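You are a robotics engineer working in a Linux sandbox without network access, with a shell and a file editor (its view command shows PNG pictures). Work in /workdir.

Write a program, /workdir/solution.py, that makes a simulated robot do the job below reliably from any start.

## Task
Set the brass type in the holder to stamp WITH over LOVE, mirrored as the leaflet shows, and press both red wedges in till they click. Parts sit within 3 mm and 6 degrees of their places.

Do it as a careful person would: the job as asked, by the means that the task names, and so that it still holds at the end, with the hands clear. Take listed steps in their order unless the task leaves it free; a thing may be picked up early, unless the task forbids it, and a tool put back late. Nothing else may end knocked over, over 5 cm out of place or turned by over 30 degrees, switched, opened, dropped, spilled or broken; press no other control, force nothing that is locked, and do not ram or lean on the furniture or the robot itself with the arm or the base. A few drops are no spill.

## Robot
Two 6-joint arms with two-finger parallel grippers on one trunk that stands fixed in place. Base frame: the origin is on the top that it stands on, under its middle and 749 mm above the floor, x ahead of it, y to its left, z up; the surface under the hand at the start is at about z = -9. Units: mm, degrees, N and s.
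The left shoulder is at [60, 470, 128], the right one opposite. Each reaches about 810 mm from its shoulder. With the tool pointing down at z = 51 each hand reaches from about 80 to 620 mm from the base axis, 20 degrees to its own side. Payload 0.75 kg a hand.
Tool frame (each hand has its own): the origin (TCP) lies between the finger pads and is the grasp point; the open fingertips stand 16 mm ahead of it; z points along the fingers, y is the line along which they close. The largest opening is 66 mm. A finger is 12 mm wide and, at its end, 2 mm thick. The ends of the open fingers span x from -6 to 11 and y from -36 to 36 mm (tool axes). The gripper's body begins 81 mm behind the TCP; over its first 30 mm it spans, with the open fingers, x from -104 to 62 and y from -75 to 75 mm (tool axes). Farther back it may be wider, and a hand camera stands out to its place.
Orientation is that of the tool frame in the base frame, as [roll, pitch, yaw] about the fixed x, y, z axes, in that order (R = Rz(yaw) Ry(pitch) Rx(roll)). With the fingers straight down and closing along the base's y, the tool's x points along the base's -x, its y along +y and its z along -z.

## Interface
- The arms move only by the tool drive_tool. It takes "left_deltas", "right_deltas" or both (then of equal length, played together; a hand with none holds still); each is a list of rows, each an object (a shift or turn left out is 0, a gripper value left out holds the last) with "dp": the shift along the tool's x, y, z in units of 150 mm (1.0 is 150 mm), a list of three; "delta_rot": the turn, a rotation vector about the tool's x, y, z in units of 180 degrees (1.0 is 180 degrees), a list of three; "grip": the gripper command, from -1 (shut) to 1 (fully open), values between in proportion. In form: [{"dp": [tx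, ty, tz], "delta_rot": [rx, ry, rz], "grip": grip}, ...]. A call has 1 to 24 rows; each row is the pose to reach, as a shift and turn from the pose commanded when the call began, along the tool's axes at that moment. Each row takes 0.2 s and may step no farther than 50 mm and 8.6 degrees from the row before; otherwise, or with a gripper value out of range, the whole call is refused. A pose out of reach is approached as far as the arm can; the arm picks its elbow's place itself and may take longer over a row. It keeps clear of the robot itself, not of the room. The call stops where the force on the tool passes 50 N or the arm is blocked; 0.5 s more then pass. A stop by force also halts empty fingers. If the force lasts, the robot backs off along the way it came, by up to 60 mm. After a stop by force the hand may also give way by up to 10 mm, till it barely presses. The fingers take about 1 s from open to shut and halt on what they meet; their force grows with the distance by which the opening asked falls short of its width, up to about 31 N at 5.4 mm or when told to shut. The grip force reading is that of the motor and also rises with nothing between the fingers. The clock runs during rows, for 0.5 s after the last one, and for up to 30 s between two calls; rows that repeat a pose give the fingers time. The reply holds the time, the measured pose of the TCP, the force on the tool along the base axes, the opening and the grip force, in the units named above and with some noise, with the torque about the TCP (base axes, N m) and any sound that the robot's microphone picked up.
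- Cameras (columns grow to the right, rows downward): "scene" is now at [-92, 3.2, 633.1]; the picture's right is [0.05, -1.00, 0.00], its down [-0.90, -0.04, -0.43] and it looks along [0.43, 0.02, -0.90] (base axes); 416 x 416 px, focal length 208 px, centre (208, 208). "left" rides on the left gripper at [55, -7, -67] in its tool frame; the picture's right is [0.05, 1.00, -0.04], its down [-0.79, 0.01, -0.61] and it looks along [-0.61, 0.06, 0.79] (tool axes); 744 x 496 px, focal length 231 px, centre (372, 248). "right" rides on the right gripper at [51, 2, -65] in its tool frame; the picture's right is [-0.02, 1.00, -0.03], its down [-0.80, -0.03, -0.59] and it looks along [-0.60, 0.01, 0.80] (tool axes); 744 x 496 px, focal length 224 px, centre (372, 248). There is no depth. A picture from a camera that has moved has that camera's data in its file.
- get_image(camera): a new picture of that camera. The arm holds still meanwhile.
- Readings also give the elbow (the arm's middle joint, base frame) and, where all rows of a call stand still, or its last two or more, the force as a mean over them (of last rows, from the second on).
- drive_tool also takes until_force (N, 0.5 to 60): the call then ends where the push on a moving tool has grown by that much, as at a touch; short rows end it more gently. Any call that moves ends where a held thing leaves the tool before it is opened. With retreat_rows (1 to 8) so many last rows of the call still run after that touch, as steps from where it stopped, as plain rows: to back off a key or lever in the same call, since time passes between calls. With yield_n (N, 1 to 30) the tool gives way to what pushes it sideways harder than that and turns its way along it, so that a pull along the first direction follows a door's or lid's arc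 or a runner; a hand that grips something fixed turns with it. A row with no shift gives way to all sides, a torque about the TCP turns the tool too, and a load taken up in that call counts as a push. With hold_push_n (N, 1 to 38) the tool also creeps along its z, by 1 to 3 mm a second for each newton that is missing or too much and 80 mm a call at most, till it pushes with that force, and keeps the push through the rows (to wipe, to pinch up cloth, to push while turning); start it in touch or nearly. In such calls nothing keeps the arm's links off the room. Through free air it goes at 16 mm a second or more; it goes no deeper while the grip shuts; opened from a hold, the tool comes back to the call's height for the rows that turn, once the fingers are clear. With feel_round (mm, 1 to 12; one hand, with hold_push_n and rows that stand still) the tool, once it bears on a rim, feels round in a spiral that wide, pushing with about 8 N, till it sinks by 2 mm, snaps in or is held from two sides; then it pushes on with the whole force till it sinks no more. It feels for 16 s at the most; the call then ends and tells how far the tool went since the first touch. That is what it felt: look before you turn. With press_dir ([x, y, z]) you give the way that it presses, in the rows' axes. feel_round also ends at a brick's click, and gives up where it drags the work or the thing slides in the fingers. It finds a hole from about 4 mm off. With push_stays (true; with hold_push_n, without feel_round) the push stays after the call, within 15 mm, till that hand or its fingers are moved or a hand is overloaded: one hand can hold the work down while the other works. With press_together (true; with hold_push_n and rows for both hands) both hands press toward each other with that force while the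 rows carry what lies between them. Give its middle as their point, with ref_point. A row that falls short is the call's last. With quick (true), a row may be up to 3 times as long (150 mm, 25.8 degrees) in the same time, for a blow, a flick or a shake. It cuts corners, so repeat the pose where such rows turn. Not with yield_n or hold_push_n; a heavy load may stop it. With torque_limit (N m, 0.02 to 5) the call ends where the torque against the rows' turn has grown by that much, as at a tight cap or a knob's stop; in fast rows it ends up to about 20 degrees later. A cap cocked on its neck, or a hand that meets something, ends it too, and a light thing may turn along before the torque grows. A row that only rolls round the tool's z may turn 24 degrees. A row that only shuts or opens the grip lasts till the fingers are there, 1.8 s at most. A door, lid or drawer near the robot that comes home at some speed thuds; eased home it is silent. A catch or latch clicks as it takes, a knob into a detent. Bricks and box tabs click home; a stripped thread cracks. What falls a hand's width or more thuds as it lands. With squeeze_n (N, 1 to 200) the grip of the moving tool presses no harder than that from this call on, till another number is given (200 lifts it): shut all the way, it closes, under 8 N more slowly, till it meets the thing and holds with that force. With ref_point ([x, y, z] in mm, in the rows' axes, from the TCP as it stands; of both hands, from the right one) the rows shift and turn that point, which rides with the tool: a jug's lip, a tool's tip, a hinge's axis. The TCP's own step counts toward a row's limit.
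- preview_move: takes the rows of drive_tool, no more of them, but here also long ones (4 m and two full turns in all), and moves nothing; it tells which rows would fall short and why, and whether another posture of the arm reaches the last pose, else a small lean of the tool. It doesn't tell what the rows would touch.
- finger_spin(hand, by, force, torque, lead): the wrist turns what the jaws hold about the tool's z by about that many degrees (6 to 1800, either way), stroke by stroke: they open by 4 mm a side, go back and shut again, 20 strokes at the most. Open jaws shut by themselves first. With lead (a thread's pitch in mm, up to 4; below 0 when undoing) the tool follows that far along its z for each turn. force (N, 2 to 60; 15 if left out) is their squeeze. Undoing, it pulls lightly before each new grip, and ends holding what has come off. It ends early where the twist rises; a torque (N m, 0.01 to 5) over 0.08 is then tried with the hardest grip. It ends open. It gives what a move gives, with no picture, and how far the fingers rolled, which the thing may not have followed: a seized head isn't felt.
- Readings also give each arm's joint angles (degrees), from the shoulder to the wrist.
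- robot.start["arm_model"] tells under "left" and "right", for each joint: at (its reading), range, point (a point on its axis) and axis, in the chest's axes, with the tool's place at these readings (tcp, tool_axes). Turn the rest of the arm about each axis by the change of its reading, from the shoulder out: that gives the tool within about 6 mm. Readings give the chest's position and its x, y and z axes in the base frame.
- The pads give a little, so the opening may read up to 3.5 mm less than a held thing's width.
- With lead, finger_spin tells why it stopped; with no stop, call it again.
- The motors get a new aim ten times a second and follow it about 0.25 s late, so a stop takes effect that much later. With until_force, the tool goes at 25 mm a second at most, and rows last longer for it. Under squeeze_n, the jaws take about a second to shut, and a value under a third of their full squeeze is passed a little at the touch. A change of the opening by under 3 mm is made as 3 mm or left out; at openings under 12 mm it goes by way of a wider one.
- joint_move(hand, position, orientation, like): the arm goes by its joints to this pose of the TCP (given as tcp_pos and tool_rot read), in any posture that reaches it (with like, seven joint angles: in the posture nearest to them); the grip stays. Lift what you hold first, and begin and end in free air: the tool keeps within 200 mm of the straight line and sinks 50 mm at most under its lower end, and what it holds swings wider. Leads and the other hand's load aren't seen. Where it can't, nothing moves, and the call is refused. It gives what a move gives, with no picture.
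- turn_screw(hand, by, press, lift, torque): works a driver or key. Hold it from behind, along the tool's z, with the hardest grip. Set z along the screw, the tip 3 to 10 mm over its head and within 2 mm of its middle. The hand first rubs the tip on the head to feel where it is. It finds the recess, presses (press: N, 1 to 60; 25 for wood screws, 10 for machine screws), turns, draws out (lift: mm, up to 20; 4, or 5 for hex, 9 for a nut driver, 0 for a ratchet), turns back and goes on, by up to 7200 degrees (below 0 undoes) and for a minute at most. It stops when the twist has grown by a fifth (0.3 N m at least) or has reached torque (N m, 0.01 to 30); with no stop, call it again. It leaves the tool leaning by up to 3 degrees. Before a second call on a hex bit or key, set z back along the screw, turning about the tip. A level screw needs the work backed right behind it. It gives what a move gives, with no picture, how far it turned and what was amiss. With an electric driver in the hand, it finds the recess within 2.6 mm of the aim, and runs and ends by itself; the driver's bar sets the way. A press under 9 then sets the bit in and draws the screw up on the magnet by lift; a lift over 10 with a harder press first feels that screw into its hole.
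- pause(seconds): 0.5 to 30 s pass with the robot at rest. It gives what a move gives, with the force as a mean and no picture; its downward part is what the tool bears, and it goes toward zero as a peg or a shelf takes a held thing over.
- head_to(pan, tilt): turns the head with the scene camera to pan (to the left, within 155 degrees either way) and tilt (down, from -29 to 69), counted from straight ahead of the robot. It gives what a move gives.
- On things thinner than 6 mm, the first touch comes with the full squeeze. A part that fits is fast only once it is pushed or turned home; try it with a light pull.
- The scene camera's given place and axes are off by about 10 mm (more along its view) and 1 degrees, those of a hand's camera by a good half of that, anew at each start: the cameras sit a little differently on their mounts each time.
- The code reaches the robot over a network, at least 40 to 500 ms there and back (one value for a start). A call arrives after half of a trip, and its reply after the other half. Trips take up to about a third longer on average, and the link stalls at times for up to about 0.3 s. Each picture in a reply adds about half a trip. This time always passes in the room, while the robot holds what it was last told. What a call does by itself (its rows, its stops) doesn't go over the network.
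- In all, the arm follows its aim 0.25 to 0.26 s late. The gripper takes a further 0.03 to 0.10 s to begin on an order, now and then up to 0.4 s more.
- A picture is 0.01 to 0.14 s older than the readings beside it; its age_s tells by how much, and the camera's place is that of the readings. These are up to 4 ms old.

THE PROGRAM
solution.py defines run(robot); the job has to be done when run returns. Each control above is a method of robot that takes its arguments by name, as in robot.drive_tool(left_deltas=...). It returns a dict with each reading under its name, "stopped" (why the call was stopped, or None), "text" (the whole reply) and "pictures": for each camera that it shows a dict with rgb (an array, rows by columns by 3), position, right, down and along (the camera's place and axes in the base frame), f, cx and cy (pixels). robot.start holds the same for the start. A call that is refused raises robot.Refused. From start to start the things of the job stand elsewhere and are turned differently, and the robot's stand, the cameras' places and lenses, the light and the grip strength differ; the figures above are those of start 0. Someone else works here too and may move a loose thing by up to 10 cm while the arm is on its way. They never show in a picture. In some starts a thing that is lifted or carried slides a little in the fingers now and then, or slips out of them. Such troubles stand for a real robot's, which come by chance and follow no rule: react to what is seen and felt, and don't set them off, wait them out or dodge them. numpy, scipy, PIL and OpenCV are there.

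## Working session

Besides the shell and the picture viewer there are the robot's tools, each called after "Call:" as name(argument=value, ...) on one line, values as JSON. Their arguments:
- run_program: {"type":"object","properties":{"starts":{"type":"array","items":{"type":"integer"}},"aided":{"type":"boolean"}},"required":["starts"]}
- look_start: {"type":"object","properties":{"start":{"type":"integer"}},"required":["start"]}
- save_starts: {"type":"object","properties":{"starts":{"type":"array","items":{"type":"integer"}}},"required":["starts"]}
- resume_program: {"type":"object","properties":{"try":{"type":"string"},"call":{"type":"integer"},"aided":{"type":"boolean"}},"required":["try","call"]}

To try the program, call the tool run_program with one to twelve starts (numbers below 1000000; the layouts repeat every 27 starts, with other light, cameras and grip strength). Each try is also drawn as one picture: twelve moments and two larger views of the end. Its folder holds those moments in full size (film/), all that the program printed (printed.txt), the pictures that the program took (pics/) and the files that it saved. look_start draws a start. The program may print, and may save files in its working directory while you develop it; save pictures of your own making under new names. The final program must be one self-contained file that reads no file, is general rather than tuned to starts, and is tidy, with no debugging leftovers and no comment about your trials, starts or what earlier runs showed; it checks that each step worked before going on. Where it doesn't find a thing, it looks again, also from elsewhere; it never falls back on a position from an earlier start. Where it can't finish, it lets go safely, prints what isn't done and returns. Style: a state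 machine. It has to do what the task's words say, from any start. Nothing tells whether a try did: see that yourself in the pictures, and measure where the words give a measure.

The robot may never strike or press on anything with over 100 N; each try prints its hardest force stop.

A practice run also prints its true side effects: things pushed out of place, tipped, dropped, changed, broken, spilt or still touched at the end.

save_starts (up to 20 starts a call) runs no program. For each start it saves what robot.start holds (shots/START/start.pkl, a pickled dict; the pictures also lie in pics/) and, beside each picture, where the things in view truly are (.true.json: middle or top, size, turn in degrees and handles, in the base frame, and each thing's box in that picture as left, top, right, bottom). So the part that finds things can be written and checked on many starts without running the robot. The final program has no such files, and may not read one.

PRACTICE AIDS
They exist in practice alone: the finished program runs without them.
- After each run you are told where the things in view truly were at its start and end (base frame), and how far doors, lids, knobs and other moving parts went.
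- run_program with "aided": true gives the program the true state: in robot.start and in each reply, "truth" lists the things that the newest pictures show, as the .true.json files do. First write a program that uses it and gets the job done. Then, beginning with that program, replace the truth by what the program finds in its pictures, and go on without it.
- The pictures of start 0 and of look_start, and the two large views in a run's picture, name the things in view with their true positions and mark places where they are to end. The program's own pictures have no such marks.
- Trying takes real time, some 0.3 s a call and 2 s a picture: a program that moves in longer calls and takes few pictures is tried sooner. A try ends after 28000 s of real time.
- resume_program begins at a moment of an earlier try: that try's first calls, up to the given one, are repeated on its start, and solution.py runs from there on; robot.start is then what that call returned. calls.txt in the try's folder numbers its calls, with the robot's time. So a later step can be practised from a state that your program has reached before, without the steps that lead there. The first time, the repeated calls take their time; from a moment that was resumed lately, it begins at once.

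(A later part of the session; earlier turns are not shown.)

```bash
cd /workdir && cat src/20_tracking.py src/30_models.py
```

```text
# ------------------------------------------------------------------- fitting models to pictures

BRIGHT, DARK, RED, BRASS, METAL, CREASE = range(6)
EDGE_CONTRAST = np.array([0.035, 0.05, 0.035, 0.03, 0.02, 0.03])


class View:
    """One picture. Each of its layers is high on one kind of surface."""

    def __init__(self, picture):
        self.rgb = picture["rgb"].astype(np.float32)
        self.focal = picture["f"]
        self.centre = np.array([picture["cx"], picture["cy"]]) - 0.5
        self.size = np.array(self.rgb.shape[1::-1])
        axes = np.c_[picture["right"], picture["down"], picture["along"]]
        self.given = pose(picture["position"], spin(spin_of(axes)))
        self.pose = self.given
        self.covers = []
        self.known_slopes = {}
        red, green, blue = cv2.split(cv2.GaussianBlur(self.rgb, (0, 0), 0.6))
        light = 0.4 * red + 0.5 * green + 0.1 * blue
        self.level = cv2.GaussianBlur(light, (0, 0), 2.0) + 25
        self.layers = [light, -light, red - 1.4 * green, 0.8 * (red - 1.5 * blue),
                       0.7 * red + 0.5 * blue - green, red]

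    def slopes(self, layer, blur):
        """Which way a layer rises at each pixel; the length nears 1 at clear edges."""
        if (layer, blur) not in self.known_slopes:
            smooth = cv2.GaussianBlur(self.layers[layer], (0, 0), blur)
            slope = np.dstack(np.gradient(smooth)[::-1]) * blur / self.level[..., None]
            self.known_slopes[layer, blur] = slope / (norm(slope)[..., None] + 1.5 * EDGE_CONTRAST[layer])
        return self.known_slopes[layer, blur]

    def project(self, points):
        """Pixels of points that are given in the camera's frame."""
        return points[..., :2] / np.maximum(points[..., 2:], 1.0) * self.focal + self.centre

    def rays(self, pixels):
        flat = (np.asarray(pixels, float) - self.centre) / self.focal
        return np.concatenate([flat, np.ones_like(flat[..., :1])], -1) @ self.pose[:3, :3].T

    def on_plane(self, pixels, height):
        rays = self.rays(pixels)
        return self.pose[:3, 3] + rays * (height - self.pose[2, 3]) / np.minimum(rays[..., 2:], -0.02)

    def shows(self, points, covers=()):
        """Which points, given in the camera's frame, are in the picture and not covered."""
        pixels = self.project(points)
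        seen = (points[:, 2] > 15) & np.all((pixels > 3) & (pixels < self.size - 4), 1)
        for solid in (*self.covers, *covers):
            seen[seen] = ~solid.hides(points[seen])
        return seen


def sample(layer, pixels):
    return cv2.remap(layer, pixels.astype(np.float32), None, cv2.INTER_CUBIC,
                     borderMode=cv2.BORDER_REPLICATE)


class Model:
    """Points along a thing's edges. Each borders on a face that is high in one layer of a view."""

    def __init__(self, solids=()):
        self.solids = list(solids)
        self.table = np.zeros((0, 13))

    def add_edge(self, start, end, normal, layer, spacing, other=(0, 0, 0), trim=0.5):
        """The face lies to the left of the edge. With the other face's normal, the edge counts
        only where it is part of the outline, and a crease only where it isn't."""
        start, end = np.asarray(start, float), np.asarray(end, float)
        length, way = norm(end - start), unit(end - start)
        count = max(1, round((length - 2 * trim) / spacing))
        along = trim + (np.arange(count) + 0.5) / count * (length - 2 * trim)
        rest = np.tile(np.r_[way * (length - 2 * trim) / count, normal, other, layer], (count, 1))
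        self.table = np.r_[self.table, np.c_[start + along[:, None] * way, rest]]

    def add_ring(self, ring, normal, layer, spacing, trim=0.5):
        for start, end in zip(ring, np.roll(ring, -1, 0)):
            self.add_edge(start, end, normal, layer, spacing, trim=trim)

    def add_outline(self, solid, layer, spacing, skip=None):
        for normal, ring in zip(solid.normals, solid.faces()):
            if skip is not None and normal @ skip > 0.99:
                continue
            for start, end in zip(ring, np.roll(ring, -1, 0)):
                away = np.abs(solid.normals @ (start + end) / 2 + solid.offsets)
                other = solid.normals[np.argmin(away + (solid.normals @ normal > 0.9999))]
                self.add_edge(start, end, normal, layer, spacing, other)

    def visible(self, view, frame, scale, covers=()):
        """The edge points in sight (camera frame), with their normals in the picture, their layers
        and their weights, which are low where the points crowd together."""
        turn = frame[:3, :3].T
        points = apply(frame, self.table[:, :3] * scale)
        sight = unit(points)
        face, other = (-np.sum(self.table[:, first:first + 3] @ turn * sight, 1) for first in (6, 9))
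        seen = np.where(self.table[:, 12] == CREASE, np.minimum(face, other) > 0.15, (face > 0.05) & (other <= 0.05))
        own = [solid.at(frame, -0.05, scale) for solid in self.solids]
        seen[seen] = view.shows(points[seen], (*covers, *own))
        points = points[seen]
        way = view.project(points + self.table[seen, 3:6] @ turn) - view.project(points)
        return points, unit(way[:, ::-1] * (1, -1)), self.table[seen, 12].astype(int), np.minimum(norm(way) / 2, 1)


def find_edges(view, pixels, normals, layers, reach):
    """How far along its normal each point's nearest clear edge lies; NaN where there is none."""
    steps = np.arange(-reach - 1.5, reach + 1.6, 0.5)
    lines = pixels[:, None] + steps[:, None] * normals[:, None]
    aside = 0.7 * normals[:, None, ::-1] * (1, -1)
    values = np.zeros(lines.shape[:2])
    for layer in np.unique(layers):
        rows = layers == layer
        values[rows] = sum(sample(view.layers[layer], lines[rows] + side * aside[rows])
                           for side in (-1, 1)) / 2
    slope = values[:, 2:] - values[:, :-2]
    slope = np.where(layers[:, None] == CREASE, np.abs(slope), slope)
    before, peak, after = slope[:, :-2], slope[:, 1:-1], slope[:, 2:]
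    strength = peak / sample(view.level, lines[:, 2:-2]) / EDGE_CONTRAST[layers, None]
    strength *= (peak >= before) & (peak > after) & (strength > 1)
    best = np.argmax(np.sqrt(np.abs(strength)) * np.exp(-(steps[2:-2] / reach) ** 2), 1)
    at = np.arange(len(best)), best
    bend = np.minimum(before[at] - 2 * peak[at] + after[at], -1e-6)
    return np.where(strength[at] > 0, steps[2 + best] + 0.25 * (before[at] - after[at]) / bend, np.nan)


def edge_slopes(view, points, normals, origin):
    """How the points move along their normals in the picture when the model is nudged."""
    depth = points[:, 2:]
    shift = np.c_[normals, -np.sum(normals * points[:, :2], 1, keepdims=True) / depth] * view.focal / depth
    return np.c_[shift, np.cross(points - origin, shift)]


@dataclass
class Fit:
    """A model's pose in a camera's frame, with what the picture says for it."""
    frame: np.ndarray
    support: float = 0.0
    count: int = 0
    information: np.ndarray = field(default_factory=lambda: np.zeros((6, 6)))


def fit_model(view, model, frame, scale, doubt, reaches=(6, 4, 3, 2, 2), covers=(), prior=None):
    """Draws a model on to the edges of a picture. doubt is the covariance about the prior pose."""
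    prior = frame if prior is None else prior
    stiffness = np.diag(np.r_[np.zeros(6), np.full(len(EDGE_CONTRAST), 1 / 0.2 ** 2)])
    stiffness[:6, :6] = np.linalg.inv(doubt)
    fit = Fit(frame)
    for reach in reaches:
        points, normals, layers, shares = model.visible(view, frame, scale, covers)
        if len(points) < 12:
            return Fit(frame)
        gaps = find_edges(view, view.project(points), normals, layers, reach)
        found = ~np.isnan(gaps)
        if found.sum() < 8:
            return Fit(frame, count=len(points))
        bloom = np.eye(len(EDGE_CONTRAST))[layers]
        slopes, gaps = np.c_[edge_slopes(view, points, normals, frame[:3, 3]), bloom][found], gaps[found]
        pull = stiffness[:, :6] @ difference(prior, frame)
        rest = gaps
        for width in (reach, reach / 2, reach / 3, reach / 4):
            weights = shares[found] / (1 + (rest / width) ** 2) / (0.3 * reach) ** 2
            normal_matrix = slopes.T @ (slopes * weights[:, None])
            step = np.linalg.solve(normal_matrix + stiffness, slopes.T @ (weights * gaps) + pull)
            rest = gaps - slopes @ step
        frame = nudged(frame, step)
        coupling = normal_matrix[:6, 6:]
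        lost = coupling @ np.linalg.solve((normal_matrix + stiffness)[6:, 6:], coupling.T)
        support = shares[found] @ np.exp(-rest ** 2) / shares.sum()
        fit = Fit(frame, support, len(points), normal_matrix[:6, :6] - lost)
    return fit


def rough_poses(view, model, frames, scale, shifts, count, covers=(), blur=2.0):
    """Of these poses of a model, each under all these shifts, those that lie best on edges."""
    results = []
    for frame in frames:
        points, normals, layers, shares = model.visible(view, frame, scale, covers)
        score, total = np.zeros(len(shifts)), 3.0
        for layer in np.unique(layers):
            rows = np.flatnonzero(layers == layer)[::1 + len(points) // 150]
            pixels = np.clip(view.project(points[rows] + shifts[:, None]).round().astype(int), 0, view.size - 1)
            slopes = view.slopes(layer, blur)[pixels[..., 1], pixels[..., 0]]
            score += np.sum(slopes * normals[rows] * shares[rows, None], (1, 2))
            total += shares[rows].sum()
        for _ in range(count):
            best = np.argmax(score)
            results.append((score[best] / total, shifted(frame, shifts[best])))
            score[norm(shifts - shifts[best]) < 3] = -np.inf
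    return [found for _, found in sorted(results, key=lambda result: -result[0])[:count]]

# ------------------------------------------------------------------------- shapes of the things

FINGER_EDGE = np.array([(-19.4, 4.03, -40), (-4.93, -0.05, 0), (4.93, -0.05, 0), (4.93, 1.69, 0), (8.51, 9.77, -18)])
FINGER_ROOT = [(-5, 2, 0), (-27, 5, -61), (22, 5, -61), (-27, 24, -61), (22, 24, -61), (15, 20, -38)]
FINGER = [Solid(np.r_[FINGER_EDGE, FINGER_ROOT] * (1, side, 1)) for side in (1, -1)]


def finger_model(opening):
    model = Model()
    for side in (1, -1):
        corners = (FINGER_EDGE + (0, opening / 2, 0)) * (1, side, 1)
        for first in (0, 1, 3):
            model.add_edge(*corners[first:first + 2][::-side], (0.6, 0, -0.8), DARK, 1.0, trim=1.0)
    return model


def finger_solids(tool, opening, margin):
    return [solid.at(tool @ pose((0, side * opening / 2, 0)), margin)
            for side, solid in zip((1, -1), FINGER)]


def rectangle(x_from, x_to, y_from, y_to, height):
    return np.array([(x_from, y_from, height), (x_to, y_from, height),
                     (x_to, y_to, height), (x_from, y_to, height)], float)



CHANNEL_LENGTH, CHANNEL_WIDTH, CHANNEL_DEPTH, LINE_OFFSET = 102.2, 25.8, 10.0, 24.0
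HOLDER_FLOOR, TRAY_FLOOR, TRAY_RIM = 12.0, 5.0, 9.0


@lru_cache(None)
def holder_model():
    """The holder's frame lies in the channels' floor, x along the lines and y up the letters."""
    model = Model([Solid(box((-84.4, 84.4), (-55.4, 55.4), (-HOLDER_FLOOR, -1.2)))])
    end, inner, outer = CHANNEL_LENGTH / 2, LINE_OFFSET - CHANNEL_WIDTH / 2, LINE_OFFSET + CHANNEL_WIDTH / 2

    def add_face(xs, ys, height, layer, spacing):
        model.add_ring(rectangle(*sorted(xs), *sorted(ys), height), UP, layer, spacing, trim=1.5)

    def add_wall(xs, ys, lead_x, lead_y):
        top = np.add(xs, lead_x), np.add(ys, lead_y)
        model.solids.append(Solid(np.r_[box(xs, ys, (0, CHANNEL_DEPTH - 3)), box(*top, (CHANNEL_DEPTH,))]))
        add_face(*top, CHANNEL_DEPTH, BRIGHT, 3.0)

    add_wall((-end, end), (-inner, inner), (-0.2, 0.2), (1.5, -1.5))
    for side in (1, -1):
        add_wall((-end, end), (side * outer, side * 50.1), (-0.2, 0.2), (side * 1.5, 0))
        add_wall((side * end, side * 80.1), (-50.1, 50.1), (side * 1.55, 0), 0)
        add_face((-end, end), (side * inner, side * outer), 0, BRIGHT, 4.0)
        add_face((side * 80, side * 106.6), (-11.5, 11.5), -8.4, METAL, 4.0)
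    add_face((-84.4, 84.4), (-55.4, 55.4), -1.2, METAL, 8.0)
    return model


def both_halves(right):
    right = np.array(right, float)
    return np.r_[right, (right[::-1] * (-1, 1))[right[::-1, 0] > 0]]


def with_foot(head, flip=(1, -1), order=-1):
    return np.r_[head, np.array(head)[::order] * flip]


def oval(half_width, half_height):
    angles = np.arange(0, 360, 15) * DEG
    return np.c_[half_width * np.cos(angles), half_height * np.sin(angles)]


WEDGE = "wedge"
BODY_DEPTH, BODY_HEIGHT, TYPE_HEIGHT, WEDGE_HEIGHT = 25.0, 21.0, 23.5, 21.5
REVERSIBLE = ("I", "H", "O", "N", WEDGE)
WIDTHS = dict(W=30, I=12, T=20, H=23, L=19, O=22.6, V=25.8, E=17.6, N=21.5, A=27.2, F=16.4, wedge=16)
GLYPHS = dict(
    W=[both_halves([(0, 4.2), (3.7, -9.6), (7.3, -9.6), (11.1, 7.3), (13.6, 7.3), (13.6, 9.6), (6.2, 9.6),
                    (6.2, 7.3), (7.75, 7.3), (5.25, -3.2), (1.75, 9.6)])],
    I=[both_halves(with_foot([(4.55, -9.6), (4.55, -7.3), (2.1, -7.3)]))],
    T=[both_halves([(3.7, -9.6), (3.7, -7.3), (2.05, -7.3), (2.05, 6.75), (6.25, 6.75), (6.25, 3.4),
                    (8.45, 3.4), (8.45, 9.6)])],
    H=[both_halves(with_foot([(4.3, -1.45), (4.3, -7.3), (2.65, -7.3), (2.65, -9.6), (10.15, -9.6),
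                              (10.15, -7.3), (8.45, -7.3)]))],
    L=[np.array([(-7.85, -9.6), (7.85, -9.6), (7.85, -7.3), (6.3, -7.3), (6.3, 7.3), (7.85, 7.3), (7.85, 9.6),
                 (0.55, 9.6), (0.55, 7.3), (2.2, 7.3), (2.2, -6.75), (-5.65, -6.75), (-5.65, -3.4),
                 (-7.85, -3.4)])],
    O=[oval(9.85, 9.7), oval(5.75, 6.75)[::-1]],
    V=[both_halves([(1.8, -9.6), (8.4, 7.3), (11.35, 7.3), (11.35, 9.6), (3.85, 9.6), (3.85, 7.3), (4.9, 7.3),
                    (0, -4.7)])],
    E=[with_foot([(5.6, 7.3), (7.3, 7.3), (7.3, 9.6), (-7.3, 9.6), (-7.3, 3.8), (-5.05, 3.8), (-5.05, 6.75),
                  (1.55, 6.75), (1.55, 1.35), (-3.45, 1.35)])],
    N=[with_foot([(3.4, 3.0), (3.4, -7.3), (1.7, -7.3), (1.7, -9.6), (9.25, -9.6), (9.25, -7.3), (7.5, -7.3),
                  (7.5, 7.3), (9.25, 7.3), (9.25, 9.6), (1.7, 9.6), (1.7, 7.3), (2.4, 7.3)], (-1, -1), 1)],
    A=[both_halves([(4.7, -4.6), (5.8, -7.3), (4.65, -7.3), (4.65, -9.6), (12.1, -9.6), (12.1, -7.3),
                    (9.2, -7.3), (1.8, 9.6)]), both_halves([(0, 5.4), (3.4, -2.2)])],
    F=[np.array([(-0.8, -9.6), (6.7, -9.6), (6.7, -7.3), (4.95, -7.3), (4.95, 7.3), (6.7, 7.3), (6.7, 9.6),
                 (-6.7, 9.6), (-6.7, 3.8), (-4.45, 3.8), (-4.45, 6.75), (0.85, 6.75), (0.85, 1.35),
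                 (-2.6, 1.35), (-2.6, -1.35), (0.85, -1.35), (0.85, -7.3), (-0.8, -7.3)])])


@lru_cache(None)
def body_of(name):
    """A part's frame lies in the middle of its foot, x along the line and y up the letter."""
    x, y = WIDTHS[name] / 2, BODY_DEPTH / 2
    height, (cut_x, cut_y, cut_z) = (WEDGE_HEIGHT, (4, 1, 7.2)) if name == WEDGE else (BODY_HEIGHT, (1, 1, 1.5))
    return Solid(np.r_[box((-x, x), (-y, y), (cut_z, height)), rectangle(cut_x - x, x - cut_x, cut_y - y, y - cut_y, 0)])


@lru_cache(None)
def part_model(name):
    model = Model([body_of(name)])
    if name == WEDGE:
        model.add_outline(body_of(name), RED, 1.0)
        model.add_outline(body_of(name), CREASE, 3.0)
        return model
    model.add_outline(body_of(name), BRASS, 1.5, skip=UP)
    x, y = WIDTHS[name] / 2 - 0.5, BODY_DEPTH / 2 - 0.5
    model.add_ring(rectangle(-x, x, -y, y, BODY_HEIGHT), UP, DARK, 1.5)
    for ring in GLYPHS[name]:
        model.add_ring(np.c_[ring * 1.007, np.full(len(ring), TYPE_HEIGHT)], UP, BRIGHT, 1.2, trim=0.3)
    return model


def size_of(name):
    return np.array([WIDTHS[name], BODY_DEPTH, WEDGE_HEIGHT if name == WEDGE else TYPE_HEIGHT])


@dataclass(eq=False)
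class Part:
    """A letter or a wedge, with how well the picture that it was found in agrees with it."""
    name: str
    frame: np.ndarray
    scale: float
    score: float = 1.0

    @classmethod
    def resting(cls, name, scale, spot, rotation):
        """The part as it lies, so turned, with its middle over a spot on the ground."""
        size = size_of(name) * scale
        middle = spot + UP * (np.abs(rotation[2]) @ size / 2)
        return cls(name, pose(middle - rotation[:, 2] * size[2] / 2, rotation), scale)

    def at(self, frame):
        return Part(self.name, frame, self.scale, self.score)

    @property
    def size(self):
        return size_of(self.name) * self.scale

    @property
    def middle(self):
        return apply(self.frame, UP * self.size / 2)

    @property
    def ground(self):
        return self.middle[2] - np.abs(self.frame[2, :3]) @ self.size / 2

    def solid(self, margin=0.0):
        return body_of(self.name).at(self.frame, margin, self.scale)
```

```bash
cd /workdir && cat src/40_detection.py src/45_overview.py src/50_arm.py
```

```text
# ---------------------------------------------------------- finding parts with a hand's camera

SURE = 0.75
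UPRIGHT = np.eye(3)
ON_SIDE = rot_y(90 * DEG)
RESTS = (UPRIGHT, ON_SIDE, rot_x(90 * DEG), rot_x(180 * DEG))


def draw_face(name, yaw, pixels, step):
    """A letter's face from above, dark with a bright glyph, on a square of middling brightness."""
    fine = 4
    canvas = np.full((pixels * fine, pixels * fine), 0.65, np.float32)
    x, y = WIDTHS[name] / 2 - 0.5, BODY_DEPTH / 2 - 0.5
    for rings, shade in (([rectangle(-x, x, -y, y, 0)[:, :2]], 0.15), (GLYPHS[name], 1.0)):
        corners = [(ring @ rot_z(yaw)[:2, :2].T / step + pixels / 2) * fine - 0.5 for ring in rings]
        cv2.fillPoly(canvas, [np.round(ring * 8).astype(np.int32) for ring in corners], shade, shift=3)
    return cv2.resize(canvas, (pixels, pixels), interpolation=cv2.INTER_AREA)


@lru_cache(None)
def face_patterns():
    return [(name, yaw * DEG, cv2.GaussianBlur(draw_face(name, yaw * DEG, 27, 1.3), (0, 0), 0.8))
            for name in GLYPHS for yaw in range(0, 180 if name in REVERSIBLE else 360, 12)]


def plane_grid(pixels, step):
    """A square of points round the origin, with x along the columns and y along the rows."""
    x, y = np.meshgrid(*[(np.arange(pixels) - (pixels - 1) / 2) * step] * 2)
    return np.dstack([x, y, np.zeros_like(x)])


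def likeness(view, part, covers=()):
    """The correlation between a letter's glyph and what the picture shows in its place."""
    flat = plane_grid(60, 0.5)
    points = apply(inverse(view.pose) @ part.frame, (flat + UP * TYPE_HEIGHT) * part.scale)
    inside = (np.abs(flat[..., 0]) < WIDTHS[part.name] / 2 - 2) & (np.abs(flat[..., 1]) < BODY_DEPTH / 2 - 2)
    inside[inside] = view.shows(points[inside], covers)
    if inside.sum() < 400:
        return 0.0
    drawn = cv2.GaussianBlur(draw_face(part.name, 0, 60, 0.5), (0, 0), 1.6 * points[30, 30, 2] / view.focal)
    return np.corrcoef(drawn[inside], sample(view.layers[BRIGHT], view.project(points))[inside] + 1e-3 * drawn[inside])[0, 1]


def in_camera(view, deviations, axes=np.eye(3)):
    """The covariance in a camera's axes of a pose with these deviations along the given axes."""
    turn = np.kron(np.eye(2), view.pose[:3, :3].T @ axes)
    return turn @ np.diag(deviations ** 2) @ turn.T


def fit_part(view, part, doubt, covers=(), reaches=(4, 3, 2, 1.5), search=0):
    """The part drawn on to the picture, after a search of so many mm across the line of sight."""
    model, prior = part_model(part.name), inverse(view.pose) @ part.frame
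    starts = [prior]
    if search:
        across = np.linalg.svd(prior[None, :3, 3])[2][::-1]
        shifts = box(*[np.arange(-search, search + 0.1, 0.8)] * 2, (0,)) @ across
        starts += rough_poses(view, model, [prior], part.scale, shifts, 2, covers, blur=1.2)
    fits = [fit_model(view, model, start, part.scale, doubt, reaches, covers, prior) for start in starts]
    fit = max(fits, key=lambda each: each.support)
    found = Part(part.name, view.pose @ fit.frame, part.scale, fit.support)
    if part.name != WEDGE and unit(fit.frame[:3, 3]) @ fit.frame[:3, 2] < -0.45:
        found.score = (fit.support + 2 * likeness(view, found, covers)) / 3
    return found


def upright_letters(view, centre, scale, radius=190):
    """The letters that stand round this point on the ground."""
    step = 1.3 * scale
    ground = plane_grid(int(2 * radius / step), step) + centre
    points = apply(inverse(view.pose), ground + UP * TYPE_HEIGHT * scale)
    plan = cv2.GaussianBlur(sample(view.layers[BRIGHT], view.project(points)), (0, 0), 0.6)
    ground, points = ground[13:-13, 13:-13], points[13:-13, 13:-13]
    best = {name: np.zeros((2, *ground.shape[:2]), np.float32) for name in GLYPHS}
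    for name, yaw, pattern in face_patterns():
        match = cv2.matchTemplate(plan, pattern, cv2.TM_CCOEFF_NORMED)
        better = match > best[name][0]
        best[name][0][better], best[name][1][better] = match[better], yaw
    mean = cv2.blur(plan, (15, 15))
    contrast = (cv2.blur(plan ** 2, (15, 15)) > 1.025 * mean ** 2 + 30)[13:-13, 13:-13]
    left = np.max([match for match, _ in best.values()], 0) * contrast
    left[left > 0.5] *= view.shows(points[left > 0.5])
    letters = []
    for _ in range(14):
        if left.max() <= 0.5:
            break
        away = norm(ground - ground.reshape(-1, 3)[left.argmax()])
        left[away < 17 * scale] = 0
        near = away < 4
        guesses = sorted(((match[near].max(), name, yaws[near][match[near].argmax()], ground[near][match[near].argmax()])
                          for name, (match, yaws) in best.items()), key=lambda guess: -guess[0])[:4]
        fits = [fit_part(view, Part.resting(name, scale, spot, rot_z(yaw)), in_camera(view, spread(8, (1, 1, 8))),
                         reaches=(2.5, 2, 1.5, 1.5)) for _, name, yaw, spot in guesses]
        letters.append(max(fits, key=lambda letter: letter.score))
    return [letter for letter in letters if letter.score > 0.62]


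def red_patches(view):
    red, green, blue = cv2.split(cv2.GaussianBlur(view.rgb, (0, 0), 0.8) + 4)
    return patches((red > 1.75 * green) & (red * blue > 1.25 * green ** 2) & (red > 45))


def patches(mask, least=40):
    """The pixels of each connected part of a mask."""
    count, labels, stats, _ = cv2.connectedComponentsWithStats(mask.astype(np.uint8))
    return [np.argwhere(labels == label)[:, ::-1] for label in range(1, count) if stats[label, cv2.CC_STAT_AREA] >= least]


def resting_fits(view, name, scale, pixel, ground, rests, covers=()):
    """The ways in which a part seen at this pixel may rest on the ground, the best first."""
    fits = []
    shifts = box(*[np.arange(-6, 6.1, 1.0)] * 2, (0,)) @ view.pose[:3, :3]
    for rest in rests:
        height = Part.resting(name, scale, ground * UP, rest).middle[2]
        spot = np.r_[view.on_plane(pixel, height)[:2], ground]
        for half in range(1 if name in REVERSIBLE and abs(rest[2, 2]) > 0.5 else 2):
            frames = [inverse(view.pose) @ Part.resting(name, scale, spot, rot_z((yaw + 180 * half) * DEG) @ rest).frame
                      for yaw in range(0, 180, 10)]
            for frame in rough_poses(view, part_model(name), frames, scale, shifts, 2, covers, blur=1.5):
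                fits.append(fit_part(view, Part(name, view.pose @ frame, scale), in_camera(view, spread(4, (1, 1, 8))), covers))
    for part in fits:
        part.score -= 0.002 * max(abs(part.ground - ground) - 3, 0) ** 2
    return sorted(fits, key=lambda part: -part.score)

# ------------------------------------------------------------ the table, seen by the head camera

MAP_CELL = 5.0
MAP_CORNER = np.array([-100.0, -900.0])
MAP_POINTS = np.dstack(np.mgrid[0:240, 0:360]) * MAP_CELL + MAP_CORNER


def disc(diameter):
    return cv2.getStructuringElement(cv2.MORPH_ELLIPSE, (int(diameter / MAP_CELL) | 1,) * 2)


def reshaped(mask, *steps):
    """A mask on the map after these (operation, diameter) steps."""
    for operation, diameter in steps:
        mask = cv2.morphologyEx(mask.astype(np.uint8), operation, disc(diameter))
    return mask > 0


def hull_mask(points):
    cells = np.round((points - MAP_CORNER) / MAP_CELL)[:, ::-1].astype(np.int32)
    return cv2.fillConvexPoly(np.zeros(MAP_POINTS.shape[:2], np.uint8), cv2.convexHull(cells), 1) > 0


def map_patches(mask, least):
    return [cells[:, ::-1] * MAP_CELL + MAP_CORNER for cells in patches(mask, least / MAP_CELL ** 2)]


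def look_up(grid, corner, cell, points):
    cells = np.clip(np.round((points - corner) / cell).astype(int), 0, np.array(grid.shape) - 1)
    return grid[tuple(np.moveaxis(cells, -1, 0))]


class Overview:
    """Where the holder, the trays, red spots, bare table and tall things are, to some 20 mm."""

    def __init__(self, view):
        x, y = MAP_POINTS[..., 0], np.abs(MAP_POINTS[..., 1])
        grey, brown, lighter = self.mixture(view, (x > 50) & (x < 200) & (y < 300), (x > 50) & (x < 520) & (y < 400))
        table = (np.abs(grey) < 0.55 - 0.5 * lighter.clip(0)) & (np.abs(brown) < 0.4) & (lighter > -0.7)
        self.bare = reshaped(table, (cv2.MORPH_OPEN, 20))
        top = hull_mask(np.concatenate(map_patches(reshaped(table & (x < 700) & (y < 650), (cv2.MORPH_OPEN, 50)), 8000)))
        wood = reshaped(top & (brown > 0.5), (cv2.MORPH_CLOSE, 15), (cv2.MORPH_OPEN, 70))
        self.trays = [cv2.boxPoints(cv2.minAreaRect(patch.astype(np.float32))) for patch in map_patches(wood, 25000)]
        red = top & (grey > 0.6) & (brown > 0.7) & (grey + brown > 1.9)
        low = reshaped(wood, (cv2.MORPH_CLOSE, 40)) | reshaped(red, (cv2.MORPH_DILATE, 15))
        other = reshaped(~table & ~low, (cv2.MORPH_CLOSE, 10), (cv2.MORPH_OPEN, 25), (cv2.MORPH_CLOSE, 20))
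        metal = other & (grey > 0.2) & (lighter > -0.7)
        self.holder = self.find_holder(metal, top & (x > 120) & (x < 550) & (y < 300))
        other &= ~hull_mask(box((-72, 80), (-110, 110), (0,))[:, :2] + self.holder)
        amid_clutter = cv2.blur(other.astype(np.float32), (17, 17)) > 0.45
        self.red_spots = [patch.mean(0) for patch in map_patches(red & ~amid_clutter, 40)]
        robot = (norm(MAP_POINTS) < 70) | (x < 180) & (y > 345)
        self.columns = self.find_columns(view.pose[:3, 3], other, top & ~robot)

    @staticmethod
    def mixture(view, mostly_table, work):
        """Each map cell's tint as shares of grey and of the trays' brown in the table's colour,
        and its brightness against the table's."""
        ground = np.dstack([MAP_POINTS, np.zeros(MAP_POINTS.shape[:2])])
        plan = sample(view.rgb, view.project(apply(inverse(view.pose), ground)))
        logs = np.log(cv2.GaussianBlur(plan, (0, 0), 0.8).clip(0) + 8)
        colour = logs - logs[..., 1:2] * (1, 0, 1)
        colour -= np.median(colour[mostly_table], 0)
        tints = colour[work & (colour[..., 1] > -0.35)][:, ::2]
        kinds = np.array([(0, 0), (0.2, 0.17), (0.39, -0.13)])
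        for _ in range(3):
            nearest = np.argmin(norm(tints[:, None] - kinds), 1)
            kinds = np.array([np.median(np.r_[tints[nearest == kind], kinds[kind:kind + 1]], 0) for kind in range(3)])
        shares = (colour[..., ::2] - kinds[0]) @ np.linalg.inv(kinds[1:] - kinds[0])
        return shares[..., 0], shares[..., 1], colour[..., 1]

    @staticmethod
    def find_holder(metal, allowed):
        inner, outer = (cv2.blur(metal.astype(np.float32), size) for size in ((33, 21), (49, 35)))
        return MAP_POINTS.reshape(-1, 2)[np.argmax((1.2 * inner - outer) * allowed)]

    @staticmethod
    def find_columns(eye, other, allowed):
        """Seen from above, a tall thing is a streak that runs from its foot away from the camera."""
        columns = []
        ranges = np.arange(100, 1300, MAP_CELL)
        inland = reshaped(allowed, (cv2.MORPH_ERODE, 50))
        for angle in np.arange(-85, 85, 0.7) * DEG:
            line = eye[:2] + ranges[:, None] * (np.cos(angle), np.sin(angle))
            covered = np.r_[False, look_up(other, MAP_CORNER, MAP_CELL, line[:-1]), False]
            for first, last in np.flatnonzero(np.diff(covered)).reshape(-1, 2):
                height = eye[2] * (1 - (ranges[first] + 25) / ranges[last])
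                if height > 50 and look_up(inland, MAP_CORNER, MAP_CELL, line[first]):
                    columns += [(*spot, min(height + 15, 300)) for spot in line[first:first + 8]]
        return np.array(columns).reshape(-1, 3)

# --------------------------------------------------------------------------------- driving an arm

ROW_TIME, ROWS_A_CALL, WIDE_OPEN = 0.2, 24, 66.0
DOWN = np.diag([-1.0, 1.0, -1.0])
TRAIL = np.array([(-0.19, -0.2, -0.85, -0.45, 0.0, -0.43), (0.2, 0.0, 0.2, 0.45, 0.58, 0.15)]) * DEG
TRAIL_PER_LOAD = np.array([(0, 0.02, 0, 0.7, 1.5, 0), (0, 0.22, 0, 0.7, 1.5, 0)]) * DEG


class Setback(Exception):
    """A step did not work, and has to be begun again from what the cameras now show."""


def pointing_down(position, yaw=0.0, lean=0.0):
    """A hand's pose. With a lean above 0 its camera looks down more steeply."""
    return pose(position, rot_z(yaw) @ DOWN @ rot_y(lean))


def straight_path(start, end):
    step = difference(end, start)
    return [nudged(start, share * step) for share in np.linspace(0, 1, 2 + int(norm(step[:3]) / 20 + norm(step[3:]) * 8))]


def timed(path, speed):
    """The pose for each row of a move along a path that starts and ends gently."""
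    steps = np.array([difference(after, before) for before, after in zip(path, path[1:])])
    rows = np.r_[0, np.cumsum(np.hypot(norm(steps[:, :3]) / (speed * ROW_TIME), norm(steps[:, 3:]) / (6.5 * DEG)) + 1e-6)]
    count = int(rows[-1] + 4)
    pace = np.minimum(np.minimum(np.arange(count) + 0.7, np.arange(count)[::-1] * 0.8 + 0.4), 2.5)
    places = np.interp(np.cumsum(pace) / pace.sum() * rows[-1], rows, np.arange(len(path)))
    legs = np.minimum(places.astype(int), len(steps) - 1)
    return np.array([nudged(path[leg], (place - leg) * steps[leg]) for leg, place in zip(legs, places)])


class Arm:
    """One arm. Its hand's frame lies between the fingertips, with the tool's axes.

    errors holds what the readings miss: six joint offsets, the shift and tilt of the shoulder,
    and a nudge of the hand. trail is how far each joint rests from its order after rising and
    after falling; it is learnt on the way and allowed for in every order.
    """

    def __init__(self, robot, side):
        self.robot, self.side = robot, side
        self.errors = np.zeros(17)
        self.trail = TRAIL.copy()
        self.mount = None
        self.read_mounts = []
        self.grip = WIDE_OPEN
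        self.read(robot.start)
        self.order, self.in_step = self.joints, False

    def read(self, reply):
        rotation = Rotation.from_euler("xyz", reply[f"{self.side}_tool_rot"], degrees=True).as_matrix()
        self.tool = pose(reply[f"{self.side}_tcp_pos"], rotation)
        self.joints = joints_for(self.side, self.tool)
        self.opening = reply[f"{self.side}_opening"]
        self.reply = reply

    @property
    def stand(self):
        shoulder = SHOULDERS[self.side]
        return pose(shoulder + self.errors[6:9], spin((*self.errors[9:11], 0))) @ pose(-shoulder)

    @property
    def fingertips(self):
        return nudged(FINGERTIPS, self.errors[11:])

    @property
    def hand(self):
        return self.stand @ linkage(self.side, self.joints + self.errors[:6])[0] @ self.fingertips

    def joints_at(self, hands):
        return joints_for(self.side, inverse(self.stand) @ hands @ inverse(self.fingertips)) - self.errors[:6]

    def joints_of(self, given):
        """The joints' readings, which a camera's given pose tells more finely than a reply."""
        first = self.read_mounts[0]
        return joints_for(self.side, given @ nudged(first, np.mean([difference(each, first) for each in self.read_mounts], 0)))

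    def look(self):
        view = View(self.robot.get_image(camera=self.side)["pictures"][self.side])
        if len(self.read_mounts) < 12:
            self.read_mounts.append(inverse(view.given) @ self.tool)
        self.joints = self.joints_of(view.given)
        if self.mount is None:
            self.find_fingers(view)
        view.pose = self.hand @ self.mount
        view.covers = finger_solids(inverse(self.mount), self.opening, 1.0)
        return view

    def find_fingers(self, view):
        """Measures where the camera truly sits from where it sees the fingers."""
        model, given = finger_model(self.opening), self.read_mounts[-1] @ FINGERTIPS
        shifts = box(*[np.arange(-15, 15.1, 1.5)] * 2, np.arange(-21, 21.1, 3))
        fit = max((fit_model(view, model, start, 1, np.diag(spread(6, 0.4) ** 2), prior=given)
                   for start in rough_poses(view, model, [given], 1, shifts, 4)), key=lambda each: each.support)
        note("fingers", self.side, fit.support, difference(fit.frame, given)[:3])  #dev
        if fit.support < 0.6:
            raise Setback(f"the {self.side} camera doesn't show its fingers clearly")
        self.mount = inverse(fit.frame)

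    def orders_for(self, targets):
        """Joint orders that lead through these joint angles in spite of friction, and the way
        in which each joint moves last."""
        ways = np.zeros_like(targets)
        reached = self.joints
        for way, target in zip(ways, targets):
            way[:] = np.sign(target - reached) * (np.abs(target - reached) > 0.025 * DEG)
            reached = np.where(way, target, reached)
        for row in range(len(ways) - 2, -1, -1):
            ways[row] = np.where(ways[row], ways[row], ways[row + 1])
        for row in range(1, len(ways)):
            ways[row] = np.where(ways[row], ways[row], ways[row - 1])
        orders = []
        for target, way in zip([self.joints, *targets], [ways[0], *ways]):
            rising, falling = target - self.trail - TRAIL_PER_LOAD * joint_loads(self.side, target)
            orders.append(np.select([way > 0, way < 0], [rising, falling], self.order))
        return orders, ways[-1]

    def send(self, orders, **options):
        """Plays joint orders, a row each, and tells whether they all ran."""
        tools = [linkage(self.side, self.order)[0]]
        for order in orders:
            last = tools[-1]
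            step = difference(linkage(self.side, order)[0], last)
            count = 1 + int(max(norm(step[:3]) / 49, norm(step[3:]) / (8.4 * DEG)))
            tools += [nudged(last, step * (part + 1) / count) for part in range(count)]
        for chunk in np.array_split(np.arange(1, len(tools)), -((1 - len(tools)) // ROWS_A_CALL)):
            steps = inverse(tools[chunk[0] - 1]) @ np.array(tools)[chunk]
            rows = [{"dp": (step[:3, 3] / 150).tolist(), "delta_rot": (spin_of(step[:3, :3]) / np.pi).tolist(),
                     "grip": 2 * self.grip / WIDE_OPEN - 1} for step in steps]
            self.read(self.robot.drive_tool(**{f"{self.side}_deltas": rows}, **options))
            if self.reply["stopped"]:
                self.order, self.in_step = self.joints, False
                return False
        self.order = orders[-1]
        return True

    def follow(self, path, speed=150.0, grip=None, touching=False):
        """Leads the hand along a path. Moves that touch nothing teach the joints' trail."""
        self.grip = self.grip if grip is None else float(grip)
        targets = self.joints_at(timed([self.hand, *path], speed))
        orders, ways = self.orders_for(targets)
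        before = self.joints  #dev
        if not self.send(orders + orders[-1:]):
            raise Setback(f"the {self.side} arm was stopped: {self.reply['stopped']}")
        miss = self.joints - targets[-1]
        record("move", side=self.side, before=before, targets=targets, orders=orders, ways=ways, joints=self.joints, touching=touching, in_step=self.in_step, error=difference(self.hand, path[-1]))  #dev
        if not touching:
            self.trail += 0.5 * np.clip(miss, -0.5 * DEG, 0.5 * DEG) * [ways > 0, ways < 0]

    def go(self, goal, speed=60.0, grip=None, touching=False):
        self.follow([goal], speed, grip, touching)

        self.grip = float(opening)
        self.send([self.order] * 4)

    def fall_in_step(self):
        """After a stop it isn't known what pose the arm holds as its order; this gives it one."""
        if not self.in_step:
            self.order = self.joints - np.mean(self.trail + TRAIL_PER_LOAD * joint_loads(self.side, self.joints), 0)
            tool = linkage(self.side, self.order)[0]
            orientation = Rotation.from_matrix(tool[:3, :3]).as_euler("xyz", degrees=True)
            self.read(self.robot.joint_move(hand=self.side, position=tool[:3, 3].tolist(), orientation=orientation.tolist(),
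                                            like=self.reply[f"{self.side}_joint angles"]))
            note("sync", self.side, (self.joints - self.order) / DEG, self.reply["stopped"])  #dev
            self.in_step = not self.reply["stopped"]
```

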